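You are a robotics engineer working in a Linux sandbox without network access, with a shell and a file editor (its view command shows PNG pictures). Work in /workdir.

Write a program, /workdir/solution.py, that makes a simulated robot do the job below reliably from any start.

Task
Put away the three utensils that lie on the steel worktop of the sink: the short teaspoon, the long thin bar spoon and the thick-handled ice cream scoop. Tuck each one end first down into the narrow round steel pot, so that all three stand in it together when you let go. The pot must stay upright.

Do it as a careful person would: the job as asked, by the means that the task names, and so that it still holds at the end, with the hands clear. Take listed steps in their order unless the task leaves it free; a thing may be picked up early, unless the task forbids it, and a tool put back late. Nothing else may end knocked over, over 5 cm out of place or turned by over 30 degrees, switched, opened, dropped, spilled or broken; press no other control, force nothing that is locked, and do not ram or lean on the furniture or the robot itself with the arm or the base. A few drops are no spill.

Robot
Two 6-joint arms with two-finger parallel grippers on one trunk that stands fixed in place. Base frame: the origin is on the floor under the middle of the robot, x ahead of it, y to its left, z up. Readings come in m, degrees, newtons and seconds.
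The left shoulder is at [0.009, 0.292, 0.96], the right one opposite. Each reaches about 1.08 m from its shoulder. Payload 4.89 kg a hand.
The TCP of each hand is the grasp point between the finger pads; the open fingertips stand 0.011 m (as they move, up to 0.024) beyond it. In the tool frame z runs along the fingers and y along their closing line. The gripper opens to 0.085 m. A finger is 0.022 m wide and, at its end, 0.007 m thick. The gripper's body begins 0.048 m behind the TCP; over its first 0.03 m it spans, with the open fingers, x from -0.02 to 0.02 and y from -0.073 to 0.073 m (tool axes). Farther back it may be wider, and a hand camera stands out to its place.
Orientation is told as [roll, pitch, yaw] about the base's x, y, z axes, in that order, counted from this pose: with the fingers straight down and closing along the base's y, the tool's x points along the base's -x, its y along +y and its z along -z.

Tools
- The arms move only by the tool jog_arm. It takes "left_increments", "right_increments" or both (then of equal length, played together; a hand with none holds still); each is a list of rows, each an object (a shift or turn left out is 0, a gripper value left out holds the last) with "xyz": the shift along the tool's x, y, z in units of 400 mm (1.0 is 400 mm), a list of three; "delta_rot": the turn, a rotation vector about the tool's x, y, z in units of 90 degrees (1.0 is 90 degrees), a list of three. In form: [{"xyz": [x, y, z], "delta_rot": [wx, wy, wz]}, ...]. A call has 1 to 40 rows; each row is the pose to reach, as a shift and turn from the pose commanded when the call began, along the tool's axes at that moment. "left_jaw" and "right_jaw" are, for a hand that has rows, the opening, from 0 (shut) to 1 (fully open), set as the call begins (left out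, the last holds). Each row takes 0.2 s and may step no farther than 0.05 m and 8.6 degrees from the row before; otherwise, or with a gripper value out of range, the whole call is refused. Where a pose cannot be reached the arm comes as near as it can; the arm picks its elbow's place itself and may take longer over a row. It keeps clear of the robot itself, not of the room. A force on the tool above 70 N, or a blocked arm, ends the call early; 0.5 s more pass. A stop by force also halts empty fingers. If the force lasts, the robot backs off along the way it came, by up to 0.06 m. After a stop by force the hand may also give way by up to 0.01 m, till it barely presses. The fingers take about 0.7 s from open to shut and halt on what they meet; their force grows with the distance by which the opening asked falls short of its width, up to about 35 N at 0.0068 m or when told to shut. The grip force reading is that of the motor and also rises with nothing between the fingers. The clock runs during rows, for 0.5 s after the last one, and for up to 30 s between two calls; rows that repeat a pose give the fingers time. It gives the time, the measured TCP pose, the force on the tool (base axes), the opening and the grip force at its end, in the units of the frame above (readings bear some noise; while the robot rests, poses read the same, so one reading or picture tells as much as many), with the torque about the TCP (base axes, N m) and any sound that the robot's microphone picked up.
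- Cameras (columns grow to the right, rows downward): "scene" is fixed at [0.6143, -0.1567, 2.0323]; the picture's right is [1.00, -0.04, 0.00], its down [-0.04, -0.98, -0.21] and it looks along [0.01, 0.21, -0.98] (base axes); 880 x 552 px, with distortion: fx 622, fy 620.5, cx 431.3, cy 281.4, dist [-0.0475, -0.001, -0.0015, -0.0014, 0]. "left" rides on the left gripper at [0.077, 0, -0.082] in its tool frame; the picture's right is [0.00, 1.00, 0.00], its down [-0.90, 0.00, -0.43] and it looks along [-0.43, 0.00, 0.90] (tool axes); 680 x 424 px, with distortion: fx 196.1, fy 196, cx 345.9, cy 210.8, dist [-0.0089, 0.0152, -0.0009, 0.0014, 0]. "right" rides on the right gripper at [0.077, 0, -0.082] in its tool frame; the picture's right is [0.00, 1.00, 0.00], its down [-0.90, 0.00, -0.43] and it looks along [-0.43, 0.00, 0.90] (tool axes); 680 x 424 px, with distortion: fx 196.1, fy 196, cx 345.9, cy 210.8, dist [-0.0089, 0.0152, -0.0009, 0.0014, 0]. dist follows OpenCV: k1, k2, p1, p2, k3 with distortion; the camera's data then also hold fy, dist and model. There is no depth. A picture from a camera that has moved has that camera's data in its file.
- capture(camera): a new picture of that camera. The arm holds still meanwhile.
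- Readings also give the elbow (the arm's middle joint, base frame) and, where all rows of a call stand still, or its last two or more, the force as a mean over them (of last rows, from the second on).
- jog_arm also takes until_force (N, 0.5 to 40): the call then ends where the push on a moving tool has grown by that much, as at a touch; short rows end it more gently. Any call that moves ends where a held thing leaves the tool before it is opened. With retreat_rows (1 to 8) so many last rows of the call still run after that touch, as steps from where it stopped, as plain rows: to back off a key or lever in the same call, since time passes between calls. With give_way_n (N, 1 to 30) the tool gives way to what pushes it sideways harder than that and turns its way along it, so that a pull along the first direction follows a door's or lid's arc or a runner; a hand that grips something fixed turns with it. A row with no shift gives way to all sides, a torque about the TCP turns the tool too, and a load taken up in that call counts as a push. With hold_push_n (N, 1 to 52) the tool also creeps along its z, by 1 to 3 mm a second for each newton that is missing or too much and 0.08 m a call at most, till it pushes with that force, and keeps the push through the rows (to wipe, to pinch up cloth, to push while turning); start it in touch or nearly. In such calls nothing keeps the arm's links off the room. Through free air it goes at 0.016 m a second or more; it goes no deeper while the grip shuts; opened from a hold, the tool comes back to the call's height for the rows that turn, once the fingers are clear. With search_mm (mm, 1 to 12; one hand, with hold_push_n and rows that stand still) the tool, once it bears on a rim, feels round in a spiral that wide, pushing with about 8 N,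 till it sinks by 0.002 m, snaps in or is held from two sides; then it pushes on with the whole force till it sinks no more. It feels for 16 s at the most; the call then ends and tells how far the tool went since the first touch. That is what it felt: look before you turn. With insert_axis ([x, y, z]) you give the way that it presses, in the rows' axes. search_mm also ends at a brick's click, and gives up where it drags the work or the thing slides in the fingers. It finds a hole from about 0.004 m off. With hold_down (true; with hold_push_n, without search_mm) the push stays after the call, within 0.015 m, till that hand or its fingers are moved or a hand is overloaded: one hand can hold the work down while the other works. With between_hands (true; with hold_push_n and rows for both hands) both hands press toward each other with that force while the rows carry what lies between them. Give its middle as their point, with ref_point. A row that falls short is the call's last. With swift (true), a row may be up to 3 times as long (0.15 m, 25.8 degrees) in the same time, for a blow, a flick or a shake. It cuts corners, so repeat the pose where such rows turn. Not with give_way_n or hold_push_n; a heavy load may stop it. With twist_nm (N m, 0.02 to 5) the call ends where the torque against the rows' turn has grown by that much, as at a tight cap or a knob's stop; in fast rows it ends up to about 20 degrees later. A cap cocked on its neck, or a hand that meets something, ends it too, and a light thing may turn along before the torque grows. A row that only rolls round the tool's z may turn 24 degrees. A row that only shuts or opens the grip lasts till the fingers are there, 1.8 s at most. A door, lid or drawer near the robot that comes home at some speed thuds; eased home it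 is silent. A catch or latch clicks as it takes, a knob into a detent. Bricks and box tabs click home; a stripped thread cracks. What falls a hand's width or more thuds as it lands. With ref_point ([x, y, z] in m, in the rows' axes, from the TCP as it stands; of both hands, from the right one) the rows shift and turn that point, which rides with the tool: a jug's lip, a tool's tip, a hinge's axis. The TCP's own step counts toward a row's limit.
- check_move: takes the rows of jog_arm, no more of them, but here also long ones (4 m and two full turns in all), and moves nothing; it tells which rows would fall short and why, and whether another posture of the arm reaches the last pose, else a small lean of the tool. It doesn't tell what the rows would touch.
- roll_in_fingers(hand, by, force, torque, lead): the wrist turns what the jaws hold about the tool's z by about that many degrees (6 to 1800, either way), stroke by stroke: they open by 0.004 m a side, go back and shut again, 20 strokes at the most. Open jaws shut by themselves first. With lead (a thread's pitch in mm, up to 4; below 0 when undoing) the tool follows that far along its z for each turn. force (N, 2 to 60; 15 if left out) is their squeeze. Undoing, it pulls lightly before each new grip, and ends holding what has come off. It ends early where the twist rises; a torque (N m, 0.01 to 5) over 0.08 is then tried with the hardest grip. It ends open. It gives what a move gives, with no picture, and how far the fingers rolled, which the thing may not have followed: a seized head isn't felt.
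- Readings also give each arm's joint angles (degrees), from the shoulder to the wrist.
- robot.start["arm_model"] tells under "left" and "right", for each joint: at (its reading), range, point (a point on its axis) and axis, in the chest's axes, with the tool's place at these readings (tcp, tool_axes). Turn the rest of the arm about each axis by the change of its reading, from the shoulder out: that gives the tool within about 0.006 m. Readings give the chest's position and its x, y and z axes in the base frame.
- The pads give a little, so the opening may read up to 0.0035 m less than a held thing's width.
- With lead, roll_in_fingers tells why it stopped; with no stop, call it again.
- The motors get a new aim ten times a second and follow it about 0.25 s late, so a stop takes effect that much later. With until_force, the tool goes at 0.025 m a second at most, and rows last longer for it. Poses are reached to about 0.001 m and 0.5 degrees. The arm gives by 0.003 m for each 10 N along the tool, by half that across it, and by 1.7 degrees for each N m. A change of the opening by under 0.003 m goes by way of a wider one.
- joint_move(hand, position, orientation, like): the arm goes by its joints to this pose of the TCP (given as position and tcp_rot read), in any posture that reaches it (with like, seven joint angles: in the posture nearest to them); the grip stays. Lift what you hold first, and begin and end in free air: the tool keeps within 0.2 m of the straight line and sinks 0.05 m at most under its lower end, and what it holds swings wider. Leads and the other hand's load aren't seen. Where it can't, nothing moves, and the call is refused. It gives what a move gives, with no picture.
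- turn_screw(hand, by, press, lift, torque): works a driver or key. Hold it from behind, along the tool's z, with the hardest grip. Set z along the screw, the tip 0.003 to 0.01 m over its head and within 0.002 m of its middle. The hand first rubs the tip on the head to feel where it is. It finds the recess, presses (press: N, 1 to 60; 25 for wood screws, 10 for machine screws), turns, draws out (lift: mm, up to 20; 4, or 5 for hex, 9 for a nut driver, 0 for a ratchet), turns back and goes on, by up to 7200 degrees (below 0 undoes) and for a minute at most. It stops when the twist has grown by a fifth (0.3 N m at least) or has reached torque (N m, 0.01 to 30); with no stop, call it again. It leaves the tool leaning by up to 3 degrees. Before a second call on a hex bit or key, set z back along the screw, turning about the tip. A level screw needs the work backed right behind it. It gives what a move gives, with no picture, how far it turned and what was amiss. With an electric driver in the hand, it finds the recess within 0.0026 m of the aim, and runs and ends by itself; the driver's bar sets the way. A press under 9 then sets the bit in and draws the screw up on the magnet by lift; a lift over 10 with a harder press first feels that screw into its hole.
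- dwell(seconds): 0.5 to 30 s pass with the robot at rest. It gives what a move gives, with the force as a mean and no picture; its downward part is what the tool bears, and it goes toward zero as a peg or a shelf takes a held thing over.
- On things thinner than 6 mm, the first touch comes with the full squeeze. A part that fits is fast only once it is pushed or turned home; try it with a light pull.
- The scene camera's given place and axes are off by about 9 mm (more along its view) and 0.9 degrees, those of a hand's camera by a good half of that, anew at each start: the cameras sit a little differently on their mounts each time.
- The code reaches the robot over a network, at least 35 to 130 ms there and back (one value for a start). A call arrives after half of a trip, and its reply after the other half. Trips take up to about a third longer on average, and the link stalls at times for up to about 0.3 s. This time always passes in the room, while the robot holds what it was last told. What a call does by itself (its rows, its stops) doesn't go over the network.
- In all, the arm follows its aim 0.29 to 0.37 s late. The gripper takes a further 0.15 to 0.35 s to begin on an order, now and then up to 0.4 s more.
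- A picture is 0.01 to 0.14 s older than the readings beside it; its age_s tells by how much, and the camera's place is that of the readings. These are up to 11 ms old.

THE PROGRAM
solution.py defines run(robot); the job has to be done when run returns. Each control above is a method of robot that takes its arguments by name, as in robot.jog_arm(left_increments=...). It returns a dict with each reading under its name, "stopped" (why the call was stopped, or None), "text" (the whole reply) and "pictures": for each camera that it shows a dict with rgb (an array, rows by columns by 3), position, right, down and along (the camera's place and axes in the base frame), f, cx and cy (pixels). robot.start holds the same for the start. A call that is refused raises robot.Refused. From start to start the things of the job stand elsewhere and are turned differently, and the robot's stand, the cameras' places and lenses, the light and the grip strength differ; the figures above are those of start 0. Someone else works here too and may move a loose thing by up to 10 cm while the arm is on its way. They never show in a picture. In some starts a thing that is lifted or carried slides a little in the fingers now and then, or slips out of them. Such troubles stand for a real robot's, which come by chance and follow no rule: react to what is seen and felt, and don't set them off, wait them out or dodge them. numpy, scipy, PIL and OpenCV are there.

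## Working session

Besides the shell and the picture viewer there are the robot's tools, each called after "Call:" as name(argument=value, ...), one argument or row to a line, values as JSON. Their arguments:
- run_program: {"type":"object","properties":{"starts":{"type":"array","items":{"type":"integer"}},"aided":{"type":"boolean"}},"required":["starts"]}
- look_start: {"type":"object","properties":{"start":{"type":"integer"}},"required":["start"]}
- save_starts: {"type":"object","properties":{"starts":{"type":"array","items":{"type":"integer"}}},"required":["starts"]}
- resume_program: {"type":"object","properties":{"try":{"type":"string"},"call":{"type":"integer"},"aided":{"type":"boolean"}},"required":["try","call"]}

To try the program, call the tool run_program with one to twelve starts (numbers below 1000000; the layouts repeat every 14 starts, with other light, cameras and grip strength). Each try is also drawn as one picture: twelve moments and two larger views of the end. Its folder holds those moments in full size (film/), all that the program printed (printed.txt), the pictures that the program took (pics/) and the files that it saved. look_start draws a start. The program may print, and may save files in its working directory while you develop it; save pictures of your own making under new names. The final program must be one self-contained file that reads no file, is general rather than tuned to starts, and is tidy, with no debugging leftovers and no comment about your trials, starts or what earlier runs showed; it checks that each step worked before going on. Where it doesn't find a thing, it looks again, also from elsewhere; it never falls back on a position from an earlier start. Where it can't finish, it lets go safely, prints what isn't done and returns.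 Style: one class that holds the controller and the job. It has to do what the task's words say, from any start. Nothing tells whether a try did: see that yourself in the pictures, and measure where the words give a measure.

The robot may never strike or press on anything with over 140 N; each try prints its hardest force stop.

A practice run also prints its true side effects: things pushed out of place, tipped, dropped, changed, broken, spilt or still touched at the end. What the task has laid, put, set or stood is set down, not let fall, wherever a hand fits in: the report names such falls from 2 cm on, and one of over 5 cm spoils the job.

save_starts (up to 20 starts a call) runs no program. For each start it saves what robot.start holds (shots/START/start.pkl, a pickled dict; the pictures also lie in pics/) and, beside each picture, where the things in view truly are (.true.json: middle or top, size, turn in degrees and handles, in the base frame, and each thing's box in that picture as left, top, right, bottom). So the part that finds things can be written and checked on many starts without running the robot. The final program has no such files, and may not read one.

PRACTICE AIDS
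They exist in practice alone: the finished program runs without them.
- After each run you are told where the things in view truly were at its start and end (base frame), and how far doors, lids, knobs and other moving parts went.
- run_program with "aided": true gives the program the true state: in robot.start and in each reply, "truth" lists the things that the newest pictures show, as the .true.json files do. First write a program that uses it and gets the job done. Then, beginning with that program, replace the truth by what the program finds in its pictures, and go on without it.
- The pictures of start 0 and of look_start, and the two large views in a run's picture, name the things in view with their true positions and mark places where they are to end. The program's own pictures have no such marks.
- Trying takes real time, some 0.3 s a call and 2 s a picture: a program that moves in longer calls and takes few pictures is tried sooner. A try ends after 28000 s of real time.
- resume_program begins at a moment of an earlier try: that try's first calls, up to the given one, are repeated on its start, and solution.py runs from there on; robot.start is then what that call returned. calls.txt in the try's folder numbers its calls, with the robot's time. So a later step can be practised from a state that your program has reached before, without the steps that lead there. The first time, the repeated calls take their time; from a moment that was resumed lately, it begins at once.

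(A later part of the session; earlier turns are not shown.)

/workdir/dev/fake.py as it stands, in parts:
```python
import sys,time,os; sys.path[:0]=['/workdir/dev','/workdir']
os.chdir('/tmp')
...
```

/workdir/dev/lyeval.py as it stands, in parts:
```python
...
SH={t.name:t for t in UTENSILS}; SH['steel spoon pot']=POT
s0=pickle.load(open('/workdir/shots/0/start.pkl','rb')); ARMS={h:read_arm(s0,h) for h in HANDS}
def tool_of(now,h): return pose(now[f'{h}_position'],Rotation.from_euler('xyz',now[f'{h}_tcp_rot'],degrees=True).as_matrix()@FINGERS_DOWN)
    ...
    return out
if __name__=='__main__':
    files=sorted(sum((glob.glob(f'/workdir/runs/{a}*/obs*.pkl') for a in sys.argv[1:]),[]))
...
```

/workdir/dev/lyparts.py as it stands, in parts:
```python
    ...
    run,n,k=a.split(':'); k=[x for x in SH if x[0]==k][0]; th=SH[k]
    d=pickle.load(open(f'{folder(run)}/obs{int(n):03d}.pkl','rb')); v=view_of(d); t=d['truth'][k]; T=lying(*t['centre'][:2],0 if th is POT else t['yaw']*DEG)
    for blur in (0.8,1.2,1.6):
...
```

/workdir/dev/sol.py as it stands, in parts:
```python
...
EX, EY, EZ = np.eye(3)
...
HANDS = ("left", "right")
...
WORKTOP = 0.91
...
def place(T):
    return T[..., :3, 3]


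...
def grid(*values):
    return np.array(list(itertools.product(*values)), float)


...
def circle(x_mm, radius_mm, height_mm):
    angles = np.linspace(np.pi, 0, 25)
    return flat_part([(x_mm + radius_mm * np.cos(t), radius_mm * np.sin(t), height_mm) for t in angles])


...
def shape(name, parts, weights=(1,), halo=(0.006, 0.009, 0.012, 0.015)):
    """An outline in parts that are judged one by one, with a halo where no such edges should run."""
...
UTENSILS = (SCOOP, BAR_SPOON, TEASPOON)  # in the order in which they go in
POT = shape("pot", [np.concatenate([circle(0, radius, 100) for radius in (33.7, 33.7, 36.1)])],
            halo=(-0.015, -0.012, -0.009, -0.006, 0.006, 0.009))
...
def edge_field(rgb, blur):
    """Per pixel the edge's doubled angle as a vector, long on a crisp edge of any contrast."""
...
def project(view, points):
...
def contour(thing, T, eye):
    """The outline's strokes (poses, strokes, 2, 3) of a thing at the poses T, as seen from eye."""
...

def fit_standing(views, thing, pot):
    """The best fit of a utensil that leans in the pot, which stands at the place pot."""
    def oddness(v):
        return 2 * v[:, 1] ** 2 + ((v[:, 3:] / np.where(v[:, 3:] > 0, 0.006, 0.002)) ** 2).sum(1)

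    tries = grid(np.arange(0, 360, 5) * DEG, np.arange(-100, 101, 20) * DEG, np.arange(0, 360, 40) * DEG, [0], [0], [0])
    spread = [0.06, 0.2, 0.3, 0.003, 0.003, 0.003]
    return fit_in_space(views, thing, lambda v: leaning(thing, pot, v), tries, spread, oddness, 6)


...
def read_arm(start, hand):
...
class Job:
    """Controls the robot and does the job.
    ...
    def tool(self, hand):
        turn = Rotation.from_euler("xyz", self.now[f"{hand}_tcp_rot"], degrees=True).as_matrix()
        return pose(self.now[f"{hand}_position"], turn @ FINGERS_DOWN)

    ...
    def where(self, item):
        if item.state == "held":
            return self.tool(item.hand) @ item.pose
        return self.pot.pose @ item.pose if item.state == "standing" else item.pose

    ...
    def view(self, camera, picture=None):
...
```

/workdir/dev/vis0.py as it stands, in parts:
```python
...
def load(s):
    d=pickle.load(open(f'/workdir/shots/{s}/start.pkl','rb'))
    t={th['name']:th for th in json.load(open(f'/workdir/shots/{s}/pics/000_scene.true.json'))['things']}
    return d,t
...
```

Call:
run_program(
  starts=[5,2],
  aided=true,
)

```text
start 5: the program ran to its end; ended at 295 s after 110 calls; force stops 0; side effects: none; picture: runs/010_start5/film.png
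truly, at the start (base frame, m): ice cream scoop middle [0.731, -0.155, 0.923], turned -91.0 degrees; steel spoon pot middle [0.792, 0.165, 0.96], turned 55.0 degrees; teaspoon middle [0.669, 0.309, 0.917], turned -23.0 degrees; bar spoon middle [0.657, 0.039, 0.914], turned 86.0 degrees
truly, at the end (base frame, m): ice cream scoop middle [0.813, 0.157, 0.999], turned -33.0 degrees; steel spoon pot middle [0.793, 0.164, 0.96], turned 55.0 degrees; teaspoon middle [0.784, 0.187, 0.988], turned 54.0 degrees; bar spoon middle [0.782, 0.209, 1.041], turned 85.0 degrees
truly, parts that move: spray bottle trigger turns from 0 (shut) to 20 (open) degrees: -0 at the start, -0 to -0 on the way, -0 at the end; top sink unit drawer slides from 0 (shut) to 475 (open) mm: 0 at the start, 0 to 0 on the way, 0 at the end; second sink unit drawer slides from 0 (shut) to 475 (open) mm: 0 at the start, 0 to 0 on the way, 0 at the end
a60 az-54 el56 | t:l d[1,0,0] a1 e4  p0.75 t0.76
    fit008 standing ice 0.61 [0.36, 0.67] d[-4,3,1] a5 
    fit009 standing bar 0.38 [0.57, -0.04] d[45,-82,-5] a59 
  obs019 [74] t=213.1 left p:l d[-1,1,0] e4 | i:s d[-4,3,1] a5 az-44 el63 | b:s d[45,-82,-5] a59 az-53 el57  p0.74
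PICK teaspoon left (0.008, 0, False) cost 0.0 t=213.1
  obs020 [76] t=225.6 left i:s d[-4,3,1] a5 az-44 el63 | b:s d[58,-71,-5] a61 az-53 el57 | t:l d[2,0,0] a1 e2  t0.80
  obs021 [78] t=227.6 left i:s d[-4,3,1] a5 az-44 el63 | b:s d[58,-71,-5] a61 az-53 el57 | t:l d[0,0,0] a1 e2  t0.78
  obs022 [83] t=235.0 left i:s d[-4,3,1] a5 az-44 el63 | b:s d[58,-71,-5] a61 az-53 el57  t0.36/0.32
  width 0.0058
  plan cost 2.3 lean 32 dir 70 tool az 38 el 32 v [-26, -10, -12, 28, -16, 8] foot z 0.036
  obs023 [88] t=250.1 right p:l d[-1,1,0] e4 | i:s d[-6,1,1] a5 az-44 el63 | b:s d[25,-61,-13] a45 az-53 el57  p0.72
    fit010 held tea 0.48 [0.4, 0.48] d[2,2,1] a4 [-2, -1, 1, -4, 0, -38] taken d[0,0,0] a2
  plan cost 2.5 lean 28 dir 68 tool az 32 el 32 v [-27, -8, -14, 24, -17, 6] foot z 0.035
  obs024 [91] t=252.4 right p:l d[-1,1,0] e4 | i:s d[-6,1,1] a5 az-44 el63 | b:s d[25,-61,-13] a46 az-53 el57 | t:h d[2,2,1] a6  p0.58/0.34
    fit011 held tea 0.53 [0.47, 0.51] d[0,-3,-2] a1 [3, -1, -1, 0, 0, -4] taken d[0,0,0] a1
  plan cost 2.2 lean 30 dir 79 tool az 32 el 26 v [-24, -15, -16, 23, -17, 3] foot z 0.034
  obs025 [94] t=255.3 right p:l d[-1,1,0] e4 | i:s d[-6,1,1] a5 az-44 el63 | b:s d[28,-67,-12] a49 az-53 el57 | t:h d[0,-3,-2] a1  p0.57/0.26
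    fit012 held tea 0.45 [0.34, 0.49] d[1,-2,-3] a0 [4, -1, 1, 0, 0, 0] taken d[0,0,0] a1
    [98] t=264.8 left rows 25 pos [0.762, 0.1852, 1.0319] F [-0.1, 0.8, 1.0] gap 0.0058 :: stopped in row 23 (left hand): 
UNLOAD in pot [98] foot [-22. -11.  47.]
    fit013 standing ice 0.44 [0.44] d[-8,-4,0] a7 
    fit014 standing bar 0.55 [0.55] d[0,4,3] a1 
    fit015 standing tea 0.25 [0.25] d[3,-9,-5] a10 
  obs026 [106] t=275.6 right p:l d[-2,-1,0] e5 | i:s d[-8,-4,0] a7 az-20 el61 | b:s d[0,4,3] a1 az86 el60  p0.49/0.49
    fit016 standing ice 0.51 [0.37, 0.53] d[-4,2,-3] a2 
    fit017 standing bar 0.62 [0.51, 0.68] d[0,-1,-2] a1 
    fit018 standing tea 0.38 [0.13, 0.41] d[3,-18,-12] a13 
  obs027 [109] t=285.3 right p:l d[-2,0,0] e3 | i:s d[-4,2,-3] a2 az-30 el61 | b:s d[0,-1,-2] a1 az85 el60 | t:s d[3,-18,-12] a13 az79 el59  p0.71
END t 295.2 cpu 97 {'pot': 'lying', 'ice cream scoop': 'standing', 'bar spoon': 'standing', 'teaspoon': 'standing'}

start 2: the program ran to its end; ended at 425 s after 151 calls; force stops 0; side effects: none; picture: runs/010_start2/film.png
truly, at the start (base frame, m): ice cream scoop middle [0.819, -0.25, 0.923], turned -110.0 degrees; steel spoon pot middle [0.841, 0.101, 0.96], turned 139.0 degrees; teaspoon middle [0.771, 0.261, 0.917], turned 67.0 degrees; bar spoon middle [0.68, -0.004, 0.914], turned -67.0 degrees
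truly, at the end (base frame, m): ice cream scoop middle [0.834, 0.101, 0.999], turned -41.0 degrees; steel spoon pot middle [0.822, 0.115, 0.96], turned 141.0 degrees; teaspoon middle [0.808, 0.127, 0.98], turned 51.0 degrees; bar spoon middle [0.796, 0.154, 1.039], turned 138.0 degrees
truly, parts that move: spray bottle trigger turns from 0 (shut) to 20 (open) degrees: -0 at the start, -0 to -0 on the way, -0 at the end; top sink unit drawer slides from 0 (shut) to 475 (open) mm: 0 at the start, 0 to 0 on the way, 0 at the end; second sink unit drawer slides from 0 (shut) to 475 (open) mm: 0 at the start, 0 to 0 on the way, 0 at the end
 d[-51,-13,-2] a40 
  obs028 [108] t=305.9 right p:l d[-50,56,0] e22 | t:h d[0,-1,0] a3  p0.57/0.43
  obs029 [111] t=316.9 right t:h d[0,-1,0] a3  p0.03/0.28
  obs030 [116] t=330.8 right t:h d[0,-1,0] a3  p0.07/0.19
  obs031 [118] t=336.3 right t:h d[0,-1,0] a3  p0.21/0.19
    fit019 standing ice 0.66 [0.66] d[5,4,-3] a3 
    fit020 standing bar 0.63 [0.63] d[-3,-2,7] a7 
  obs032 [120] t=342.9 right p:l d[-1,0,0] e22 | i:s d[5,4,-3] a3 az-44 el58 | b:s d[-3,-2,7] a7 az160 el62 | t:h d[0,-1,0] a3  p0.08/0.54
    fit021 standing ice 0.62 [0.61, 0.41] d[0,3,3] a2 
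    fit022 standing bar 0.66 [0.59, 0.62] d[1,4,0] a2 
  obs033 [122] t=348.2 right p:l d[0,5,0] e7 | i:s d[0,3,3] a2 az-46 el59 | b:s d[1,4,0] a2 az143 el59 | t:h d[0,-1,0] a3  p0.64/0.29
    fit023 standing ice 0.61 [0.56, 0.47, 0.51] d[1,1,1] a2 
    fit024 standing bar 0.67 [0.52, 0.67, 0.62] d[-1,1,2] a1 
  obs034 [124] t=355.1 right p:l d[-1,2,0] e4 | i:s d[1,1,1] a2 az-45 el60 | b:s d[-1,1,2] a1 az145 el59 | t:h d[0,-1,0] a3  p0.72
  plan cost 5.0 lean 19 dir 65 tool az 25 el 17 v [-28, -3, -20, 16, -16, -2] foot z 0.040
  obs035 [130] t=376.2 right p:l d[-1,2,0] e4 | i:s d[1,1,1] a2 az-45 el60 | b:s d[-1,1,2] a1 az145 el59  p0.71/0.34
    fit025 held tea 0.48 [0.34, 0.52] d[-1,-1,-1] a1 [0, 0, 0, -1, 0, -7] taken d[-1,-1,-1] a1
  plan cost 4.9 lean 18 dir 65 tool az 25 el 17 v [-29, -2, -21, 16, -17, -3] foot z 0.038
  obs036 [133] t=379.2 right p:l d[-1,2,0] e4 | i:s d[1,1,1] a2 az-45 el60 | b:s d[-1,1,2] a1 az145 el59 | t:h d[-1,-1,-1] a3  p0.66/0.36
    fit026 held tea 0.51 [0.45, 0.47] d[1,0,-2] a3 [-1, 1, 1, -1, 0, 2] taken d[0,0,-1] a1
    [138] t=391.4 left rows 8 pos [0.8071, 0.1162, 1.0258] F [1.6, -1.0, 0.1] gap 0.006 :: stopped in row 8 (left hand):  
UNLOAD in pot [138] foot [-28.  -1.  39.]
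    fit027 standing ice 0.51 [0.51] d[3,4,1] a6 
    fit028 standing bar 0.76 [0.76] d[0,4,2] a1 
    fit029 standing tea 0.24 [0.24] d[4,-1,-4] a13 
  obs037 [146] t=401.6 right p:l d[0,4,0] e22 | i:s d[3,4,1] a6 az-33 el57 | b:s d[0,4,2] a1 az137 el59  p0.58/0.29
    fit030 standing ice 0.58 [0.43, 0.57] d[0,1,-2] a2 
    fit031 standing bar 0.76 [0.75, 0.66] d[0,0,2] a2 
    fit032 standing tea 0.40 [0.12, 0.49] d[4,-5,-1] a11 
  obs038 [150] t=415.2 right p:l d[-1,0,0] e4 | i:s d[0,1,-2] a2 az-41 el59 | b:s d[0,0,2] a2 az138 el60 | t:s d[4,-5,-1] a11 az54 el62  p0.65/0.65
END t 425.1 cpu 120 {'pot': 'lying', 'ice cream scoop': 'standing', 'bar spoon': 'standing', 'teaspoon': 'standing'}
```

```bash
cd /workdir; cat runs/010_start5/printed.txt | cut -c1-230
```

```text
ready p:l d[-2,-19,0] e35 | i:l d[1,-20,0] a2 e35 | b:l d[-2,-20,-1] a1 e35 | t:l d[0,-20,0] a1 e35 ['p0.88/0.28', 'i0.79/0.79', 'b0.99/0.40', 't0.86/0.86']
  obs000 [3] t=15.8 left p:l d[1,0,0] e4  p0.03/0.86 t0.25/0.45
  obs001 [5] t=20.3 left i:l d[2,-1,0] a1 e4  i0.27/0.75 b0.25/0.33
PICK ice cream scoop right (0.028, 4, True) cost 0.0 t=20.3
  obs002 [8] t=44.3 right i:l d[0,-2,0] a0 e3 | b:l d[2,0,-1] a1 e9  i0.83 b0.41/0.74
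  obs003 [10] t=48.0 right i:l d[0,-1,0] a0 e3  i0.78
  obs004 [15] t=55.5 right i:l d[0,-2,0] a0 e3  i0.61
  width 0.0184
  plan cost 0.8 lean 24 dir -38 tool az 13 el 20 v [-18, 4, 11, -19, 9, 0] foot z 0.016
  obs005 [20] t=69.3 left p:l d[-1,1,0] e4 | b:l d[4,4,-1] a1 e6 | t:l d[2,0,0] a1 e4  p0.76 b0.53 t0.08/0.75
    fit000 held ice 0.50 [0.31, 0.65] d[2,0,-1] a1 [-1, 0, 2, 1, 0, -2] taken d[0,-1,1] a1
  plan cost 0.7 lean 24 dir -41 tool az 16 el 20 v [-18, 6, 10, -19, 5, 2] foot z 0.016
  obs006 [23] t=73.2 left p:l d[0,1,0] e4 | i:h d[2,1,-1] a1 | b:l d[5,3,-1] a1 e6 | t:l d[2,0,0] a1 e4  p0.78 b0.50 t0.76
    fit001 held ice 0.51 [0.41, 0.58] d[1,1,-2] a1 [-2, 0, 3, -1, 0, -3] taken d[0,0,1] a1
    [28] t=88.1 right rows 10 pos [0.7983, 0.1372, 1.0321] F [0.3, 0.6, 0.4] gap 0.0184 :: stopped in row 8 (right hand): 
UNLOAD in pot [28] foot [-17.   5.  15.]
    fit002 standing ice 0.54 [0.54] d[-5,-1,0] a4 
  obs007 [31] t=92.4 left p:l d[-1,1,0] e4 | i:s d[-5,-1,0] a4 az-34 el62 | b:l d[4,2,-1] a2 e6 | t:l d[2,0,0] a1 e4  p0.73 b0.59 t0.76
    fit003 standing ice 0.62 [0.52, 0.62] d[-6,2,1] a8 
  obs008 [34] t=100.3 right p:l d[-2,0,0] e3 | i:s d[-6,2,1] a8 az-46 el66 | b:l d[0,4,-1] a1 e4 | t:l d[0,-2,0] a1 e5  p0.93 b0.66 t0.66
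PICK bar spoon right (0.055, 0, False) cost 0.0 t=100.3
  obs009 [36] t=114.7 right i:s d[-6,2,1] a8 az-46 el66 | b:l d[0,4,-1] a1 e2 | t:l d[0,-2,0] a1 e5  b0.78 t0.36
  obs010 [38] t=116.8 right i:s d[-6,2,1] a8 az-46 el66 | b:l d[-4,3,-1] a3 e22 | t:l d[0,-2,0] a1 e5  b0.10/0.59 t0.41
the bar spoon lies otherwise than planned for
  obs011 [40] t=121.0 right i:s d[-6,2,1] a8 az-46 el66  b0.44/0.43
  obs012 [44] t=137.1 right p:l d[-2,0,0] e3 | i:s d[-6,2,1] a8 az-46 el66 | b:l d[0,2,-1] a1 e3  p0.73 b0.74/0.71
PICK bar spoon right (0.02, 0, False) cost 0.0 t=137.1
  obs013 [46] t=150.2 right i:s d[-6,2,1] a8 az-46 el66 | b:l d[0,2,-1] a2 e2 | t:l d[0,-2,0] a1 e5  b0.66 t0.46
  obs014 [48] t=152.2 right i:s d[-6,2,1] a8 az-46 el66 | b:l d[2,3,-1] a1 e2  b0.55/0.55
  obs015 [55] t=164.1 right i:s d[-6,2,1] a8 az-46 el66  b0.34/0.32
  width 0.0039
  plan cost 1.3 lean 23 dir 98 tool az 35 el 11 v [-19, -21, -24, 17, -16, -10] foot z 0.008
  obs016 [60] t=181.2 left p:l d[-2,0,0] e3 | i:s d[-6,2,1] a8 az-46 el66 | t:l d[1,0,0] a1 e4  p0.67 t0.77
    fit004 held bar 0.46 [0.39, 0.46] d[0,1,1] a1 [2, 0, 0, -1, 0, 0] taken d[0,1,3] a1
  plan cost 1.3 lean 22 dir 91 tool az 31 el 12 v [-21, -18, -22, 19, -16, -10] foot z 0.008
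  obs017 [63] t=184.6 left p:l d[-2,0,0] e3 | i:s d[-6,2,1] a8 az-46 el66 | b:h d[0,1,0] a1 | t:l d[1,0,0] a1 e4  p0.64 t0.76
    fit005 held bar 0.50 [0.53, 0.42] d[0,0,1] a1 [2, 0, -1, -1, 0, 0] taken d[0,1,2] a1
    [68] t=198.7 right rows 10 pos [0.7513, 0.1982, 1.0732] F [-0.6, 0.6, 1.0] gap 0.0039 :: stopped in row 7 (right hand): 
UNLOAD in pot [68] foot [-20. -17.   9.]
    fit006 standing ice 0.52 [0.52] d[-3,5,1] a4 
    fit007 standing bar 0.53 [0.53] d[44,-81,-8] a60 
  obs018 [71] t=203.0 left p:l d[-1,2,0] e5 | i:s d[-3,5,1] a4 az-35 el62 | b:s d[44,-81,-8] a60 az-54 el56 | t:l d[1,0,0] a1 e4  p0.75 t0.76
    fit008 standing ice 0.61 [0.36, 0.67] d[-4,3,1] a5 
    fit009 standing bar 0.38 [0.57, -0.04] d[45,-82,-5] a59 
  obs019 [74] t=213.1 left p:l d[-1,1,0] e4 | i:s d[-4,3,1] a5 az-44 el63 | b:s d[45,-82,-5] a59 az-53 el57  p0.74
PICK teaspoon left (0.008, 0, False) cost 0.0 t=213.1
  obs020 [76] t=225.6 left i:s d[-4,3,1] a5 az-44 el63 | b:s d[58,-71,-5] a61 az-53 el57 | t:l d[2,0,0] a1 e2  t0.80
  obs021 [78] t=227.6 left i:s d[-4,3,1] a5 az-44 el63 | b:s d[58,-71,-5] a61 az-53 el57 | t:l d[0,0,0] a1 e2  t0.78
  obs022 [83] t=235.0 left i:s d[-4,3,1] a5 az-44 el63 | b:s d[58,-71,-5] a61 az-53 el57  t0.36/0.32
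  width 0.0058
  plan cost 2.3 lean 32 dir 70 tool az 38 el 32 v [-26, -10, -12, 28, -16, 8] foot z 0.036
  obs023 [88] t=250.1 right p:l d[-1,1,0] e4 | i:s d[-6,1,1] a5 az-44 el63 | b:s d[25,-61,-13] a45 az-53 el57  p0.72
    fit010 held tea 0.48 [0.4, 0.48] d[2,2,1] a4 [-2, -1, 1, -4, 0, -38] taken d[0,0,0] a2
  plan cost 2.5 lean 28 dir 68 tool az 32 el 32 v [-27, -8, -14, 24, -17, 6] foot z 0.035
  obs024 [91] t=252.4 right p:l d[-1,1,0] e4 | i:s d[-6,1,1] a5 az-44 el63 | b:s d[25,-61,-13] a46 az-53 el57 | t:h d[2,2,1] a6  p0.58/0.34
    fit011 held tea 0.53 [0.47, 0.51] d[0,-3,-2] a1 [3, -1, -1, 0, 0, -4] taken d[0,0,0] a1
  plan cost 2.2 lean 30 dir 79 tool az 32 el 26 v [-24, -15, -16, 23, -17, 3] foot z 0.034
  obs025 [94] t=255.3 right p:l d[-1,1,0] e4 | i:s d[-6,1,1] a5 az-44 el63 | b:s d[28,-67,-12] a49 az-53 el57 | t:h d[0,-3,-2] a1  p0.57/0.26
    fit012 held tea 0.45 [0.34, 0.49] d[1,-2,-3] a0 [4, -1, 1, 0, 0, 0] taken d[0,0,0] a1
    [98] t=264.8 left rows 25 pos [0.762, 0.1852, 1.0319] F [-0.1, 0.8, 1.0] gap 0.0058 :: stopped in row 23 (left hand): 
UNLOAD in pot [98] foot [-22. -11.  47.]
    fit013 standing ice 0.44 [0.44] d[-8,-4,0] a7 
    fit014 standing bar 0.55 [0.55] d[0,4,3] a1 
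    fit015 standing tea 0.25 [0.25] d[3,-9,-5] a10 
  obs026 [106] t=275.6 right p:l d[-2,-1,0] e5 | i:s d[-8,-4,0] a7 az-20 el61 | b:s d[0,4,3] a1 az86 el60  p0.49/0.49
    fit016 standing ice 0.51 [0.37, 0.53] d[-4,2,-3] a2 
    fit017 standing bar 0.62 [0.51, 0.68] d[0,-1,-2] a1 
    fit018 standing tea 0.38 [0.13, 0.41] d[3,-18,-12] a13 
  obs027 [109] t=285.3 right p:l d[-2,0,0] e3 | i:s d[-4,2,-3] a2 az-30 el61 | b:s d[0,-1,-2] a1 az85 el60 | t:s d[3,-18,-12] a13 az79 el59  p0.71
END t 295.2 cpu 97 {'pot': 'lying', 'ice cream scoop': 'standing', 'bar spoon': 'standing', 'teaspoon': 'standing'}
```

```bash
cd /workdir; cat runs/010_start2/printed.txt | cut -c1-230
```

```text
ready p:l d[7,6,0] e35 | i:l d[10,10,0] a2 e35 | b:l d[11,9,-1] a1 e35 | t:l d[13,5,0] a1 e35 ['p0.76/0.31', 'i0.70/0.52', 'b0.80/0.80', 't0.76/0.63']
  obs000 [3] t=15.6 left p:l d[-1,2,0] e3 | t:l d[1,3,0] a2 e5  p0.87/0.87 b0.31/0.32 t0.62/0.62
  obs001 [5] t=22.0 left i:l d[1,3,0] a2 e4 | b:l d[1,0,-1] a1 e4  i0.63/0.64 b0.44/0.63
PICK ice cream scoop right (0.028, 4, True) cost 0.0 t=22.0
  obs002 [8] t=44.5 right i:l d[1,-1,0] a0 e3  i0.66
  obs003 [10] t=46.6 right i:l d[1,-1,0] a1 e3  i0.73
  obs004 [15] t=54.5 right i:l d[2,-2,0] a3 e3  i0.64
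  width 0.0184
  plan cost 0.6 lean 26 dir -51 tool az 14 el 16 v [-15, 13, 11, -18, 1, -4] foot z 0.016
  obs005 [20] t=69.5 left p:l d[0,3,0] e4 | b:l d[1,0,-1] a1 e4  p0.74 b0.55
    fit000 held ice 0.54 [0.35, 0.68] d[3,0,0] a1 [0, 1, 2, 1, 0, 0] taken d[0,0,1] a1
  plan cost 0.7 lean 25 dir -49 tool az 16 el 17 v [-16, 11, 10, -19, 7, -4] foot z 0.016
  obs006 [23] t=72.7 left p:l d[0,3,0] e4 | i:h d[2,0,-1] a1 | b:l d[1,0,-1] a1 e4  p0.77 b0.54
    fit001 held ice 0.57 [0.42, 0.68] d[3,1,-3] a1 [-2, 1, 4, 0, 0, -3] taken d[0,0,0] a1
    [28] t=87.6 right rows 10 pos [0.8436, 0.0724, 1.0326] F [0.8, 0.0, 1.4] gap 0.0184 :: stopped in row 10 (right hand) 
UNLOAD in pot [28] foot [-16.   9.  14.]
    fit002 standing ice 0.43 [0.43] d[-2,1,-1] a7 
  obs007 [31] t=91.8 left p:l d[0,3,0] e4 | i:s d[-2,1,-1] a7 az-62 el60 | b:l d[1,0,-1] a1 e4  p0.71 b0.41
    fit003 standing ice 0.57 [0.43, 0.6] d[1,2,0] a1 
  obs008 [35] t=103.4 left p:l d[0,2,0] e4 | i:s d[1,2,0] a1 az-47 el60 | t:l d[2,2,0] a2 e4  p0.83 t0.58
PICK bar spoon right (0.055, 0, False) cost 0.0 t=103.4
  obs009 [38] t=122.7 right i:s d[1,2,0] a1 az-47 el60 | b:l d[1,-2,-1] a1 e2  b0.64
  obs010 [40] t=124.7 right i:s d[1,2,0] a1 az-47 el60  b0.06/0.42
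the bar spoon is not where it was
  obs011 [42] t=128.5 right i:s d[1,2,0] a1 az-47 el60 | b:l d[-1,-2,-1] a2 e22  b0.55/0.55
  obs012 [44] t=135.3 right p:l d[0,2,0] e4 | i:s d[1,2,0] a1 az-47 el60 | b:l d[0,-2,-1] a2 e2  p0.48/0.49 b0.77/0.77
PICK bar spoon right (0.055, 0, True) cost 0.0 t=135.3
  obs013 [46] t=149.4 right i:s d[1,2,0] a1 az-47 el60 | b:l d[0,-2,-1] a2 e2  b0.84
  obs014 [48] t=151.5 right i:s d[1,2,0] a1 az-47 el60 | b:l d[1,-2,-1] a2 e3  b0.84
  obs015 [53] t=159.1 right i:s d[1,2,0] a1 az-47 el60 | b:l d[0,-1,-1] a2 e3  b0.50/0.50
  width 0.004
  plan cost 1.7 lean 24 dir 130 tool az 44 el 2 v [26, -2, 0, 30, 14, 12] foot z 0.008
  obs016 [59] t=182.2 left p:l d[0,2,0] e4 | i:s d[1,2,0] a1 az-47 el60 | t:l d[2,2,0] a1 e4  p0.65 t0.76
    fit004 held bar 0.52 [0.47, 0.49] d[0,1,2] a2 [1, 0, -1, 2, 1, 0] taken d[0,0,1] a1
  plan cost 1.6 lean 24 dir 127 tool az 37 el 2 v [26, -3, 2, 30, 14, 13] foot z 0.008
  obs017 [62] t=185.7 left p:l d[0,2,0] e4 | i:s d[1,2,0] a1 az-47 el60 | b:h d[0,1,2] a1 | t:l d[2,2,0] a1 e4  p0.67 t0.74
    fit005 held bar 0.52 [0.4, 0.52] d[-1,0,1] a4 [0, 0, 1, -2, 0, -2] taken d[0,1,1] a2
  plan cost 1.6 lean 24 dir 125 tool az 42 el 1 v [26, -3, 3, 30, 15, 11] foot z 0.008
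  obs018 [65] t=188.9 left p:l d[0,2,0] e4 | i:s d[1,2,0] a1 az-47 el60 | b:h d[-1,1,0] a3 | t:l d[2,2,0] a1 e4  p0.62 t0.75
    fit006 held bar 0.47 [0.37, 0.47] d[-1,1,2] a2 [1, 0, -1, 0, 0, 1] taken d[0,1,2] a1
    [70] t=203.0 right rows 10 pos [0.8012, 0.1468, 1.1003] F [-0.3, 0.3, 1.4] gap 0.004 :: stopped in row 7 (right hand): 
UNLOAD in pot [70] foot [26. -2. 10.]
    fit007 standing ice 0.58 [0.58] d[-5,39,4] a52 
    fit008 standing bar 0.44 [0.44] d[43,-75,-1] a61 
  obs019 [73] t=207.2 left p:l d[-4,4,0] e5 | i:s d[-5,39,4] a52 az105 el65 | b:s d[43,-75,-1] a61 az-59 el59 | t:l d[1,2,0] a1 e4  p0.56/0.55 t0.76
    fit009 standing ice 0.55 [0.19, 0.64] d[2,0,-3] a0 
    fit010 standing bar 0.64 [0.29, 0.8] d[-3,5,3] a1 
  obs020 [76] t=218.4 right p:l d[-2,-1,0] e3 | i:s d[2,0,-3] a0 az-47 el61 | b:s d[-3,5,3] a1 az145 el59 | t:l d[1,2,0] a1 e4  p0.74 t0.56
PICK teaspoon left (0.008, 0, True) cost 0.0 t=218.4
  obs021 [79] t=236.9 left i:s d[2,0,-3] a0 az-47 el61 | b:s d[-3,5,3] a1 az145 el59 | t:l d[0,-1,0] a1 e3  t0.94
  obs022 [81] t=238.9 left i:s d[2,0,-3] a0 az-47 el61 | b:s d[-3,5,3] a1 az145 el59 | t:l d[0,-1,0] a1 e2  t0.83
  obs023 [86] t=246.3 left i:s d[2,0,-3] a0 az-47 el61 | b:s d[-3,5,3] a1 az145 el59 | t:l d[1,-2,0] a1 e2  t0.39/0.33
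  width 0.006
  plan cost 2.7 lean 28 dir 70 tool az 28 el 26 v [-26, -10, -14, 22, -10, -15] foot z 0.036
  obs024 [92] t=264.9 right p:l d[-2,-1,0] e3 | i:s d[2,0,-3] a0 az-47 el61 | b:s d[-3,5,3] a1 az145 el59  p0.71
    fit011 held tea 0.43 [0.46, 0.34] d[-1,-2,0] a2 [0, 1, -1, 0, 0, 4] taken d[0,-1,-1] a2
  plan cost 2.6 lean 28 dir 68 tool az 30 el 27 v [-26, -10, -13, 22, -11, -13] foot z 0.036
  obs025 [95] t=267.4 right p:l d[-2,-1,0] e3 | i:s d[2,0,-3] a0 az-47 el61 | b:s d[-3,5,3] a1 az145 el59 | t:h d[0,-2,0] a2  p0.65/0.38
    fit012 held tea 0.46 [0.49, 0.36] d[0,-1,-1] a5 [0, 1, 0, -2, 0, 0] taken d[0,0,-1] a4
    [99] t=276.2 left rows 25 pos [0.8215, 0.115, 1.0399] F [1.0, -1.7, -0.2] gap 0.006 :: stopped in row 20 (left hand): 
the teaspoon caught on the way in
    fit013 standing ice 0.61 [0.61] d[-10,-3,6] a7 
    fit014 standing bar 0.53 [0.53] d[35,10,11] a38 
  obs026 [104] t=290.0 right p:l d[-2,-1,0] e5 | i:s d[-10,-3,6] a7 az-60 el65 | b:s d[35,10,11] a38 az62 el63 | t:h d[0,-1,0] a3  p0.41/0.38
    fit015 standing ice 0.54 [0.48, 0.45] d[3,4,0] a6 
    fit016 standing bar 0.21 [0.2, 0.17] d[-1,-77,1] a42 
  obs027 [106] t=296.1 right p:l d[0,3,0] e6 | i:s d[3,4,0] a6 az-35 el59 | t:h d[0,-1,0] a3  p0.53/0.49
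    fit017 standing ice 0.35 [0.35] d[-59,51,3] a20 
    fit018 standing bar 0.04 [0.04] d[-51,-13,-2] a40 
  obs028 [108] t=305.9 right p:l d[-50,56,0] e22 | t:h d[0,-1,0] a3  p0.57/0.43
  obs029 [111] t=316.9 right t:h d[0,-1,0] a3  p0.03/0.28
  obs030 [116] t=330.8 right t:h d[0,-1,0] a3  p0.07/0.19
  obs031 [118] t=336.3 right t:h d[0,-1,0] a3  p0.21/0.19
    fit019 standing ice 0.66 [0.66] d[5,4,-3] a3 
    fit020 standing bar 0.63 [0.63] d[-3,-2,7] a7 
  obs032 [120] t=342.9 right p:l d[-1,0,0] e22 | i:s d[5,4,-3] a3 az-44 el58 | b:s d[-3,-2,7] a7 az160 el62 | t:h d[0,-1,0] a3  p0.08/0.54
    fit021 standing ice 0.62 [0.61, 0.41] d[0,3,3] a2 
    fit022 standing bar 0.66 [0.59, 0.62] d[1,4,0] a2 
  obs033 [122] t=348.2 right p:l d[0,5,0] e7 | i:s d[0,3,3] a2 az-46 el59 | b:s d[1,4,0] a2 az143 el59 | t:h d[0,-1,0] a3  p0.64/0.29
    fit023 standing ice 0.61 [0.56, 0.47, 0.51] d[1,1,1] a2 
    fit024 standing bar 0.67 [0.52, 0.67, 0.62] d[-1,1,2] a1 
  obs034 [124] t=355.1 right p:l d[-1,2,0] e4 | i:s d[1,1,1] a2 az-45 el60 | b:s d[-1,1,2] a1 az145 el59 | t:h d[0,-1,0] a3  p0.72
  plan cost 5.0 lean 19 dir 65 tool az 25 el 17 v [-28, -3, -20, 16, -16, -2] foot z 0.040
  obs035 [130] t=376.2 right p:l d[-1,2,0] e4 | i:s d[1,1,1] a2 az-45 el60 | b:s d[-1,1,2] a1 az145 el59  p0.71/0.34
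    fit025 held tea 0.48 [0.34, 0.52] d[-1,-1,-1] a1 [0, 0, 0, -1, 0, -7] taken d[-1,-1,-1] a1
  plan cost 4.9 lean 18 dir 65 tool az 25 el 17 v [-29, -2, -21, 16, -17, -3] foot z 0.038
  obs036 [133] t=379.2 right p:l d[-1,2,0] e4 | i:s d[1,1,1] a2 az-45 el60 | b:s d[-1,1,2] a1 az145 el59 | t:h d[-1,-1,-1] a3  p0.66/0.36
    fit026 held tea 0.51 [0.45, 0.47] d[1,0,-2] a3 [-1, 1, 1, -1, 0, 2] taken d[0,0,-1] a1
    [138] t=391.4 left rows 8 pos [0.8071, 0.1162, 1.0258] F [1.6, -1.0, 0.1] gap 0.006 :: stopped in row 8 (left hand):  
UNLOAD in pot [138] foot [-28.  -1.  39.]
    fit027 standing ice 0.51 [0.51] d[3,4,1] a6 
    fit028 standing bar 0.76 [0.76] d[0,4,2] a1 
    fit029 standing tea 0.24 [0.24] d[4,-1,-4] a13 
  obs037 [146] t=401.6 right p:l d[0,4,0] e22 | i:s d[3,4,1] a6 az-33 el57 | b:s d[0,4,2] a1 az137 el59  p0.58/0.29
    fit030 standing ice 0.58 [0.43, 0.57] d[0,1,-2] a2 
    fit031 standing bar 0.76 [0.75, 0.66] d[0,0,2] a2 
    fit032 standing tea 0.40 [0.12, 0.49] d[4,-5,-1] a11 
  obs038 [150] t=415.2 right p:l d[-1,0,0] e4 | i:s d[0,1,-2] a2 az-41 el59 | b:s d[0,0,2] a2 az138 el60 | t:s d[4,-5,-1] a11 az54 el62  p0.65/0.65
END t 425.1 cpu 120 {'pot': 'lying', 'ice cream scoop': 'standing', 'bar spoon': 'standing', 'teaspoon': 'standing'}
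```

View /workdir/runs/010_start2/film.png

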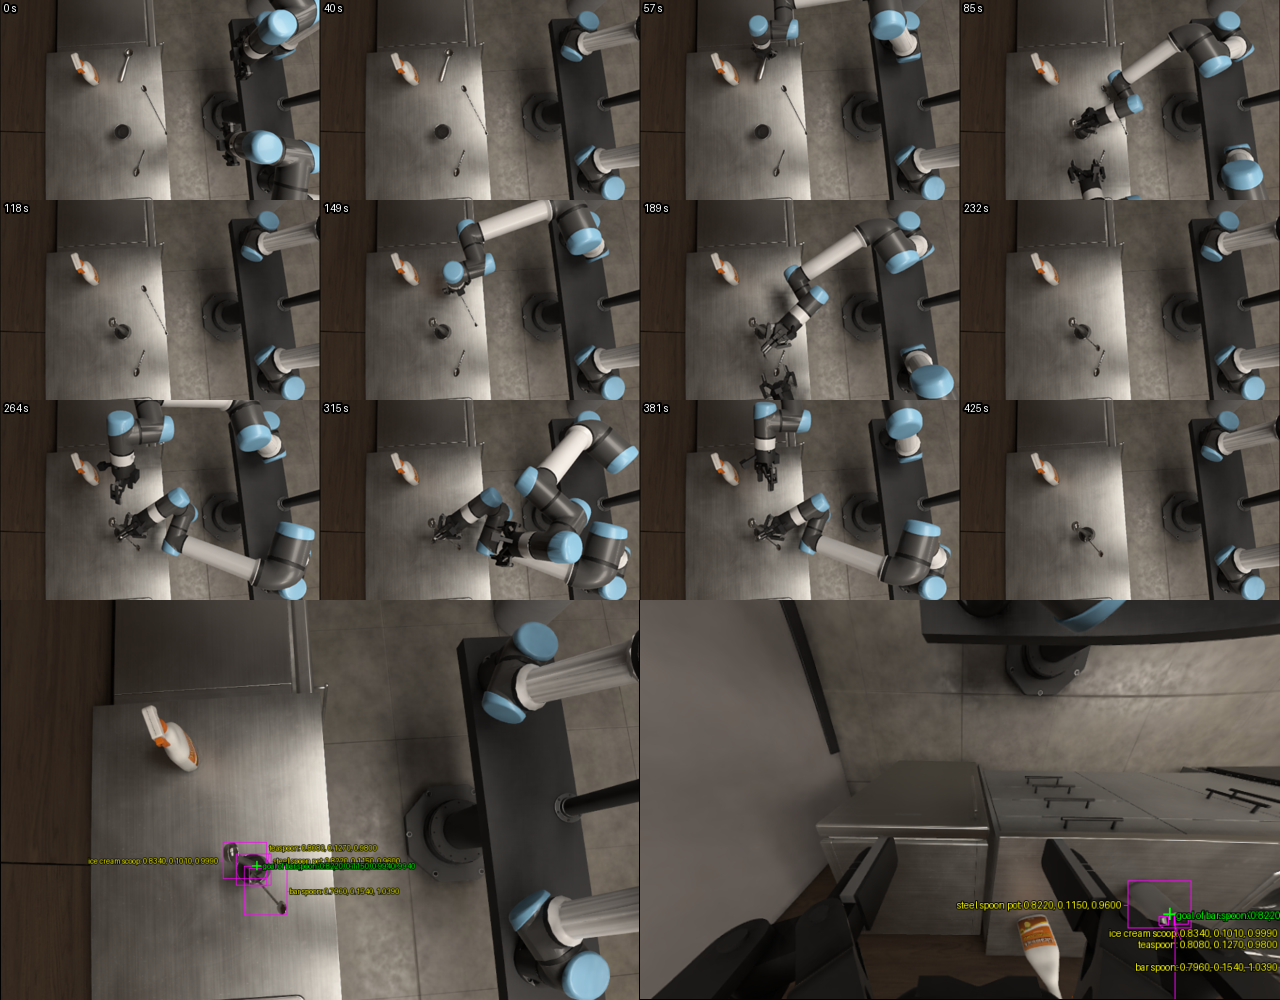

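```bash
cd /workdir/dev; cat > ob.py <<'E'
import sys,glob,pickle; sys.path.insert(0,'/workdir/dev')
from sol import *
import sol
np.set_printoptions(precision=2,suppress=True,linewidth=200)
SH={t.name:t for t in (POT,)+UTENSILS}
COL=dict(zip(SH,((0,255,0),(0,255,255),(0,0,255),(255,0,255))))
S0=pickle.load(open('/workdir/shots/0/start.pkl','rb'))
def folder(run):
    r,_,s=str(run).partition('.')
    return glob.glob(f'/workdir/runs/{int(r):03d}_start{s or "*"}')[0]
def load_obs(run,n=None,which='before'):
    f=run if n is None else f'{folder(run)}/obs{int(n):03d}.pkl'
    d=pickle.load(open(f,'rb')); d['pic']['rgb']=cv2.imdecode(d['pic']['rgb'],1)
    job=Job.__new__(Job); s=d[which]
    job.now=s['now']; job.arms={h:read_arm(S0,h) for h in HANDS}; job.mounts=s['mounts']
    job.items=[Record(shape=t,**s['items'][t.name]) for t in (POT,)+UTENSILS]; job.pot,*job.utensils=job.items
    job.by={i.shape.name:i for i in job.items}
    job.load=job.by[s['load']] if s['load'] else None; job.pot_views=[]; job.pot_checked=s.get('checked',True); job.snags=[]
    job.spots=grid(np.arange(0.6,1.25,0.01),np.arange(-0.6,0.8,0.01),[WORKTOP])[None]; job.orange=np.zeros(job.spots.shape[:2])
    job.robot=Record(capture=lambda camera:dict(pictures={camera:d['pic']})); job.rng=np.random.default_rng(0)
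    return job,d
def load_fit(run,n=None):
    d=pickle.load(open(run if n is None else f'{folder(run)}/fit{int(n):03d}.pkl','rb')); vs=[]
    for v in d['views']:
        rgb=cv2.imdecode(v['rgb'],1); e=edge_field(rgb,0.8)
        vs.append(Record(**{**v,'rgb':rgb,'clear':cv2.imdecode(v['clear'],0).astype(np.float32)},edges=e,soft_edges=cv2.GaussianBlur(e,(0,0),1.5)))
    d['views']=vs; return d
def count(run): return len(glob.glob(f'{folder(run)}/obs*.pkl'))
def overlay(im,view,thing,T,k,col,o=(0,0)):
    for a,b in (project(view,contour(thing,T[None],place(view.pose)))[0]-o+0.5)*k-0.5:
        m=(a+b)/2
        if np.abs(m).max()<1e4: cv2.circle(im,tuple(np.rint(m*16).astype(int).tolist()),16,col,-1,cv2.LINE_AA,4)
def base(v,k,around=None,size=None,gamma=0.7,mask=True):
    rgb=(255*(v.rgb[...,::-1]/255)**gamma); x=y=0
    if mask: rgb=rgb+(1-v.clear[...,None])*[35,0,0]
    rgb=rgb.clip(0,255).astype(np.uint8)
    if around is not None:
        c=project(v,around); x=int(np.clip(c[0]-size[0]/2,0,rgb.shape[1]-size[0])); y=int(np.clip(c[1]-size[1]/2,0,rgb.shape[0]-size[1])); rgb=rgb[y:y+size[1],x:x+size[0]]
    return cv2.resize(rgb,None,fx=k,fy=k,interpolation=cv2.INTER_CUBIC),np.array([x,y])
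def shot(job,d,k=2,around=None,size=(200,150)):
    v=job.view(d['cam']); im,o=base(v,k,around,size)
    for it in job.items:
        if it.pose is not None: overlay(im,v,it.shape,job.where(it),k,COL[it.shape.name] if it.shown else (255,128,0),o)
    return im
def sheet(ims,cols,name='/workdir/m0.png'):
    while len(ims)%cols: ims.append(np.zeros_like(ims[0]))
    cv2.imwrite(name,np.vstack([np.hstack(ims[i:i+cols]) for i in range(0,len(ims),cols)]))
def label(im,s): im=im.copy(); cv2.putText(im,s,(5,20),0,0.6,(255,255,255),2); return im
if __name__=='__main__':
    mode=sys.argv[1]; ims=[]
    for a in sys.argv[2:]:
        run,n=a.split(':')
        if mode=='fit':
            d=load_fit(run,n); T=d['result']['pose']; th=SH[d['name']]
            for v in d['views']:
                im,o=base(v,2,np.array(d['truth']['pot']['centre'])+0.07*EZ if d['kind']=='fit_standing' else place(T),(200,200)); overlay(im,v,th,T,2,COL[d['name']],o); ims.append(label(im,a))
            continue
        job,d=load_obs(run,n,'after'); tool=job.tool(d['cam'])
        im=shot(job,d,2,place(job.pot.pose)+0.11*EZ,(200,200)) if mode=='pot' else shot(job,d,2,place(tool)+tool[:3,0]*0.03,(200,400)) if mode=='hand' else shot(job,d,1)
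        ims.append(label(im,a))
    sheet(ims,min(len(ims),2 if mode=='full' else 4))
E
python ob.py hand 10.5:10 10.5:11 10.5:14 10.2:10; cp ../m0.png ../m1.png; python ob.py fit 10.5:7 10.5:9 10.2:7 10.2:8 10.2:14 10.2:16; cat > tr.py <<'E'
from ob import *
last={}
for n in range(count(sys.argv[1])):
    d=pickle.load(open(f'{folder(sys.argv[1])}/obs{n:03d}.pkl','rb'))
    for k in sys.argv[2:]:
        t=[v for kk,v in d['truth'].items() if kk[0]==k]
        if t:
            s=f"{t[0]['centre']} tilt {t[0]['tilt']} yaw {t[0]['yaw']}"
            if last.get(k)!=s: print(n,d['after']['now']['time'],k,s)
            last[k]=s
E
python tr.py 10.2 p
```

```text
0 15.6 p [0.841, 0.101, 0.96] tilt 0 yaw 139.0
19 207.2 p [0.843, 0.101, 0.96] tilt 0 yaw 139.0
26 290.0 p [0.843, 0.102, 0.96] tilt 0 yaw 142.0
37 401.6 p [0.822, 0.115, 0.96] tilt 0 yaw 141.0
```

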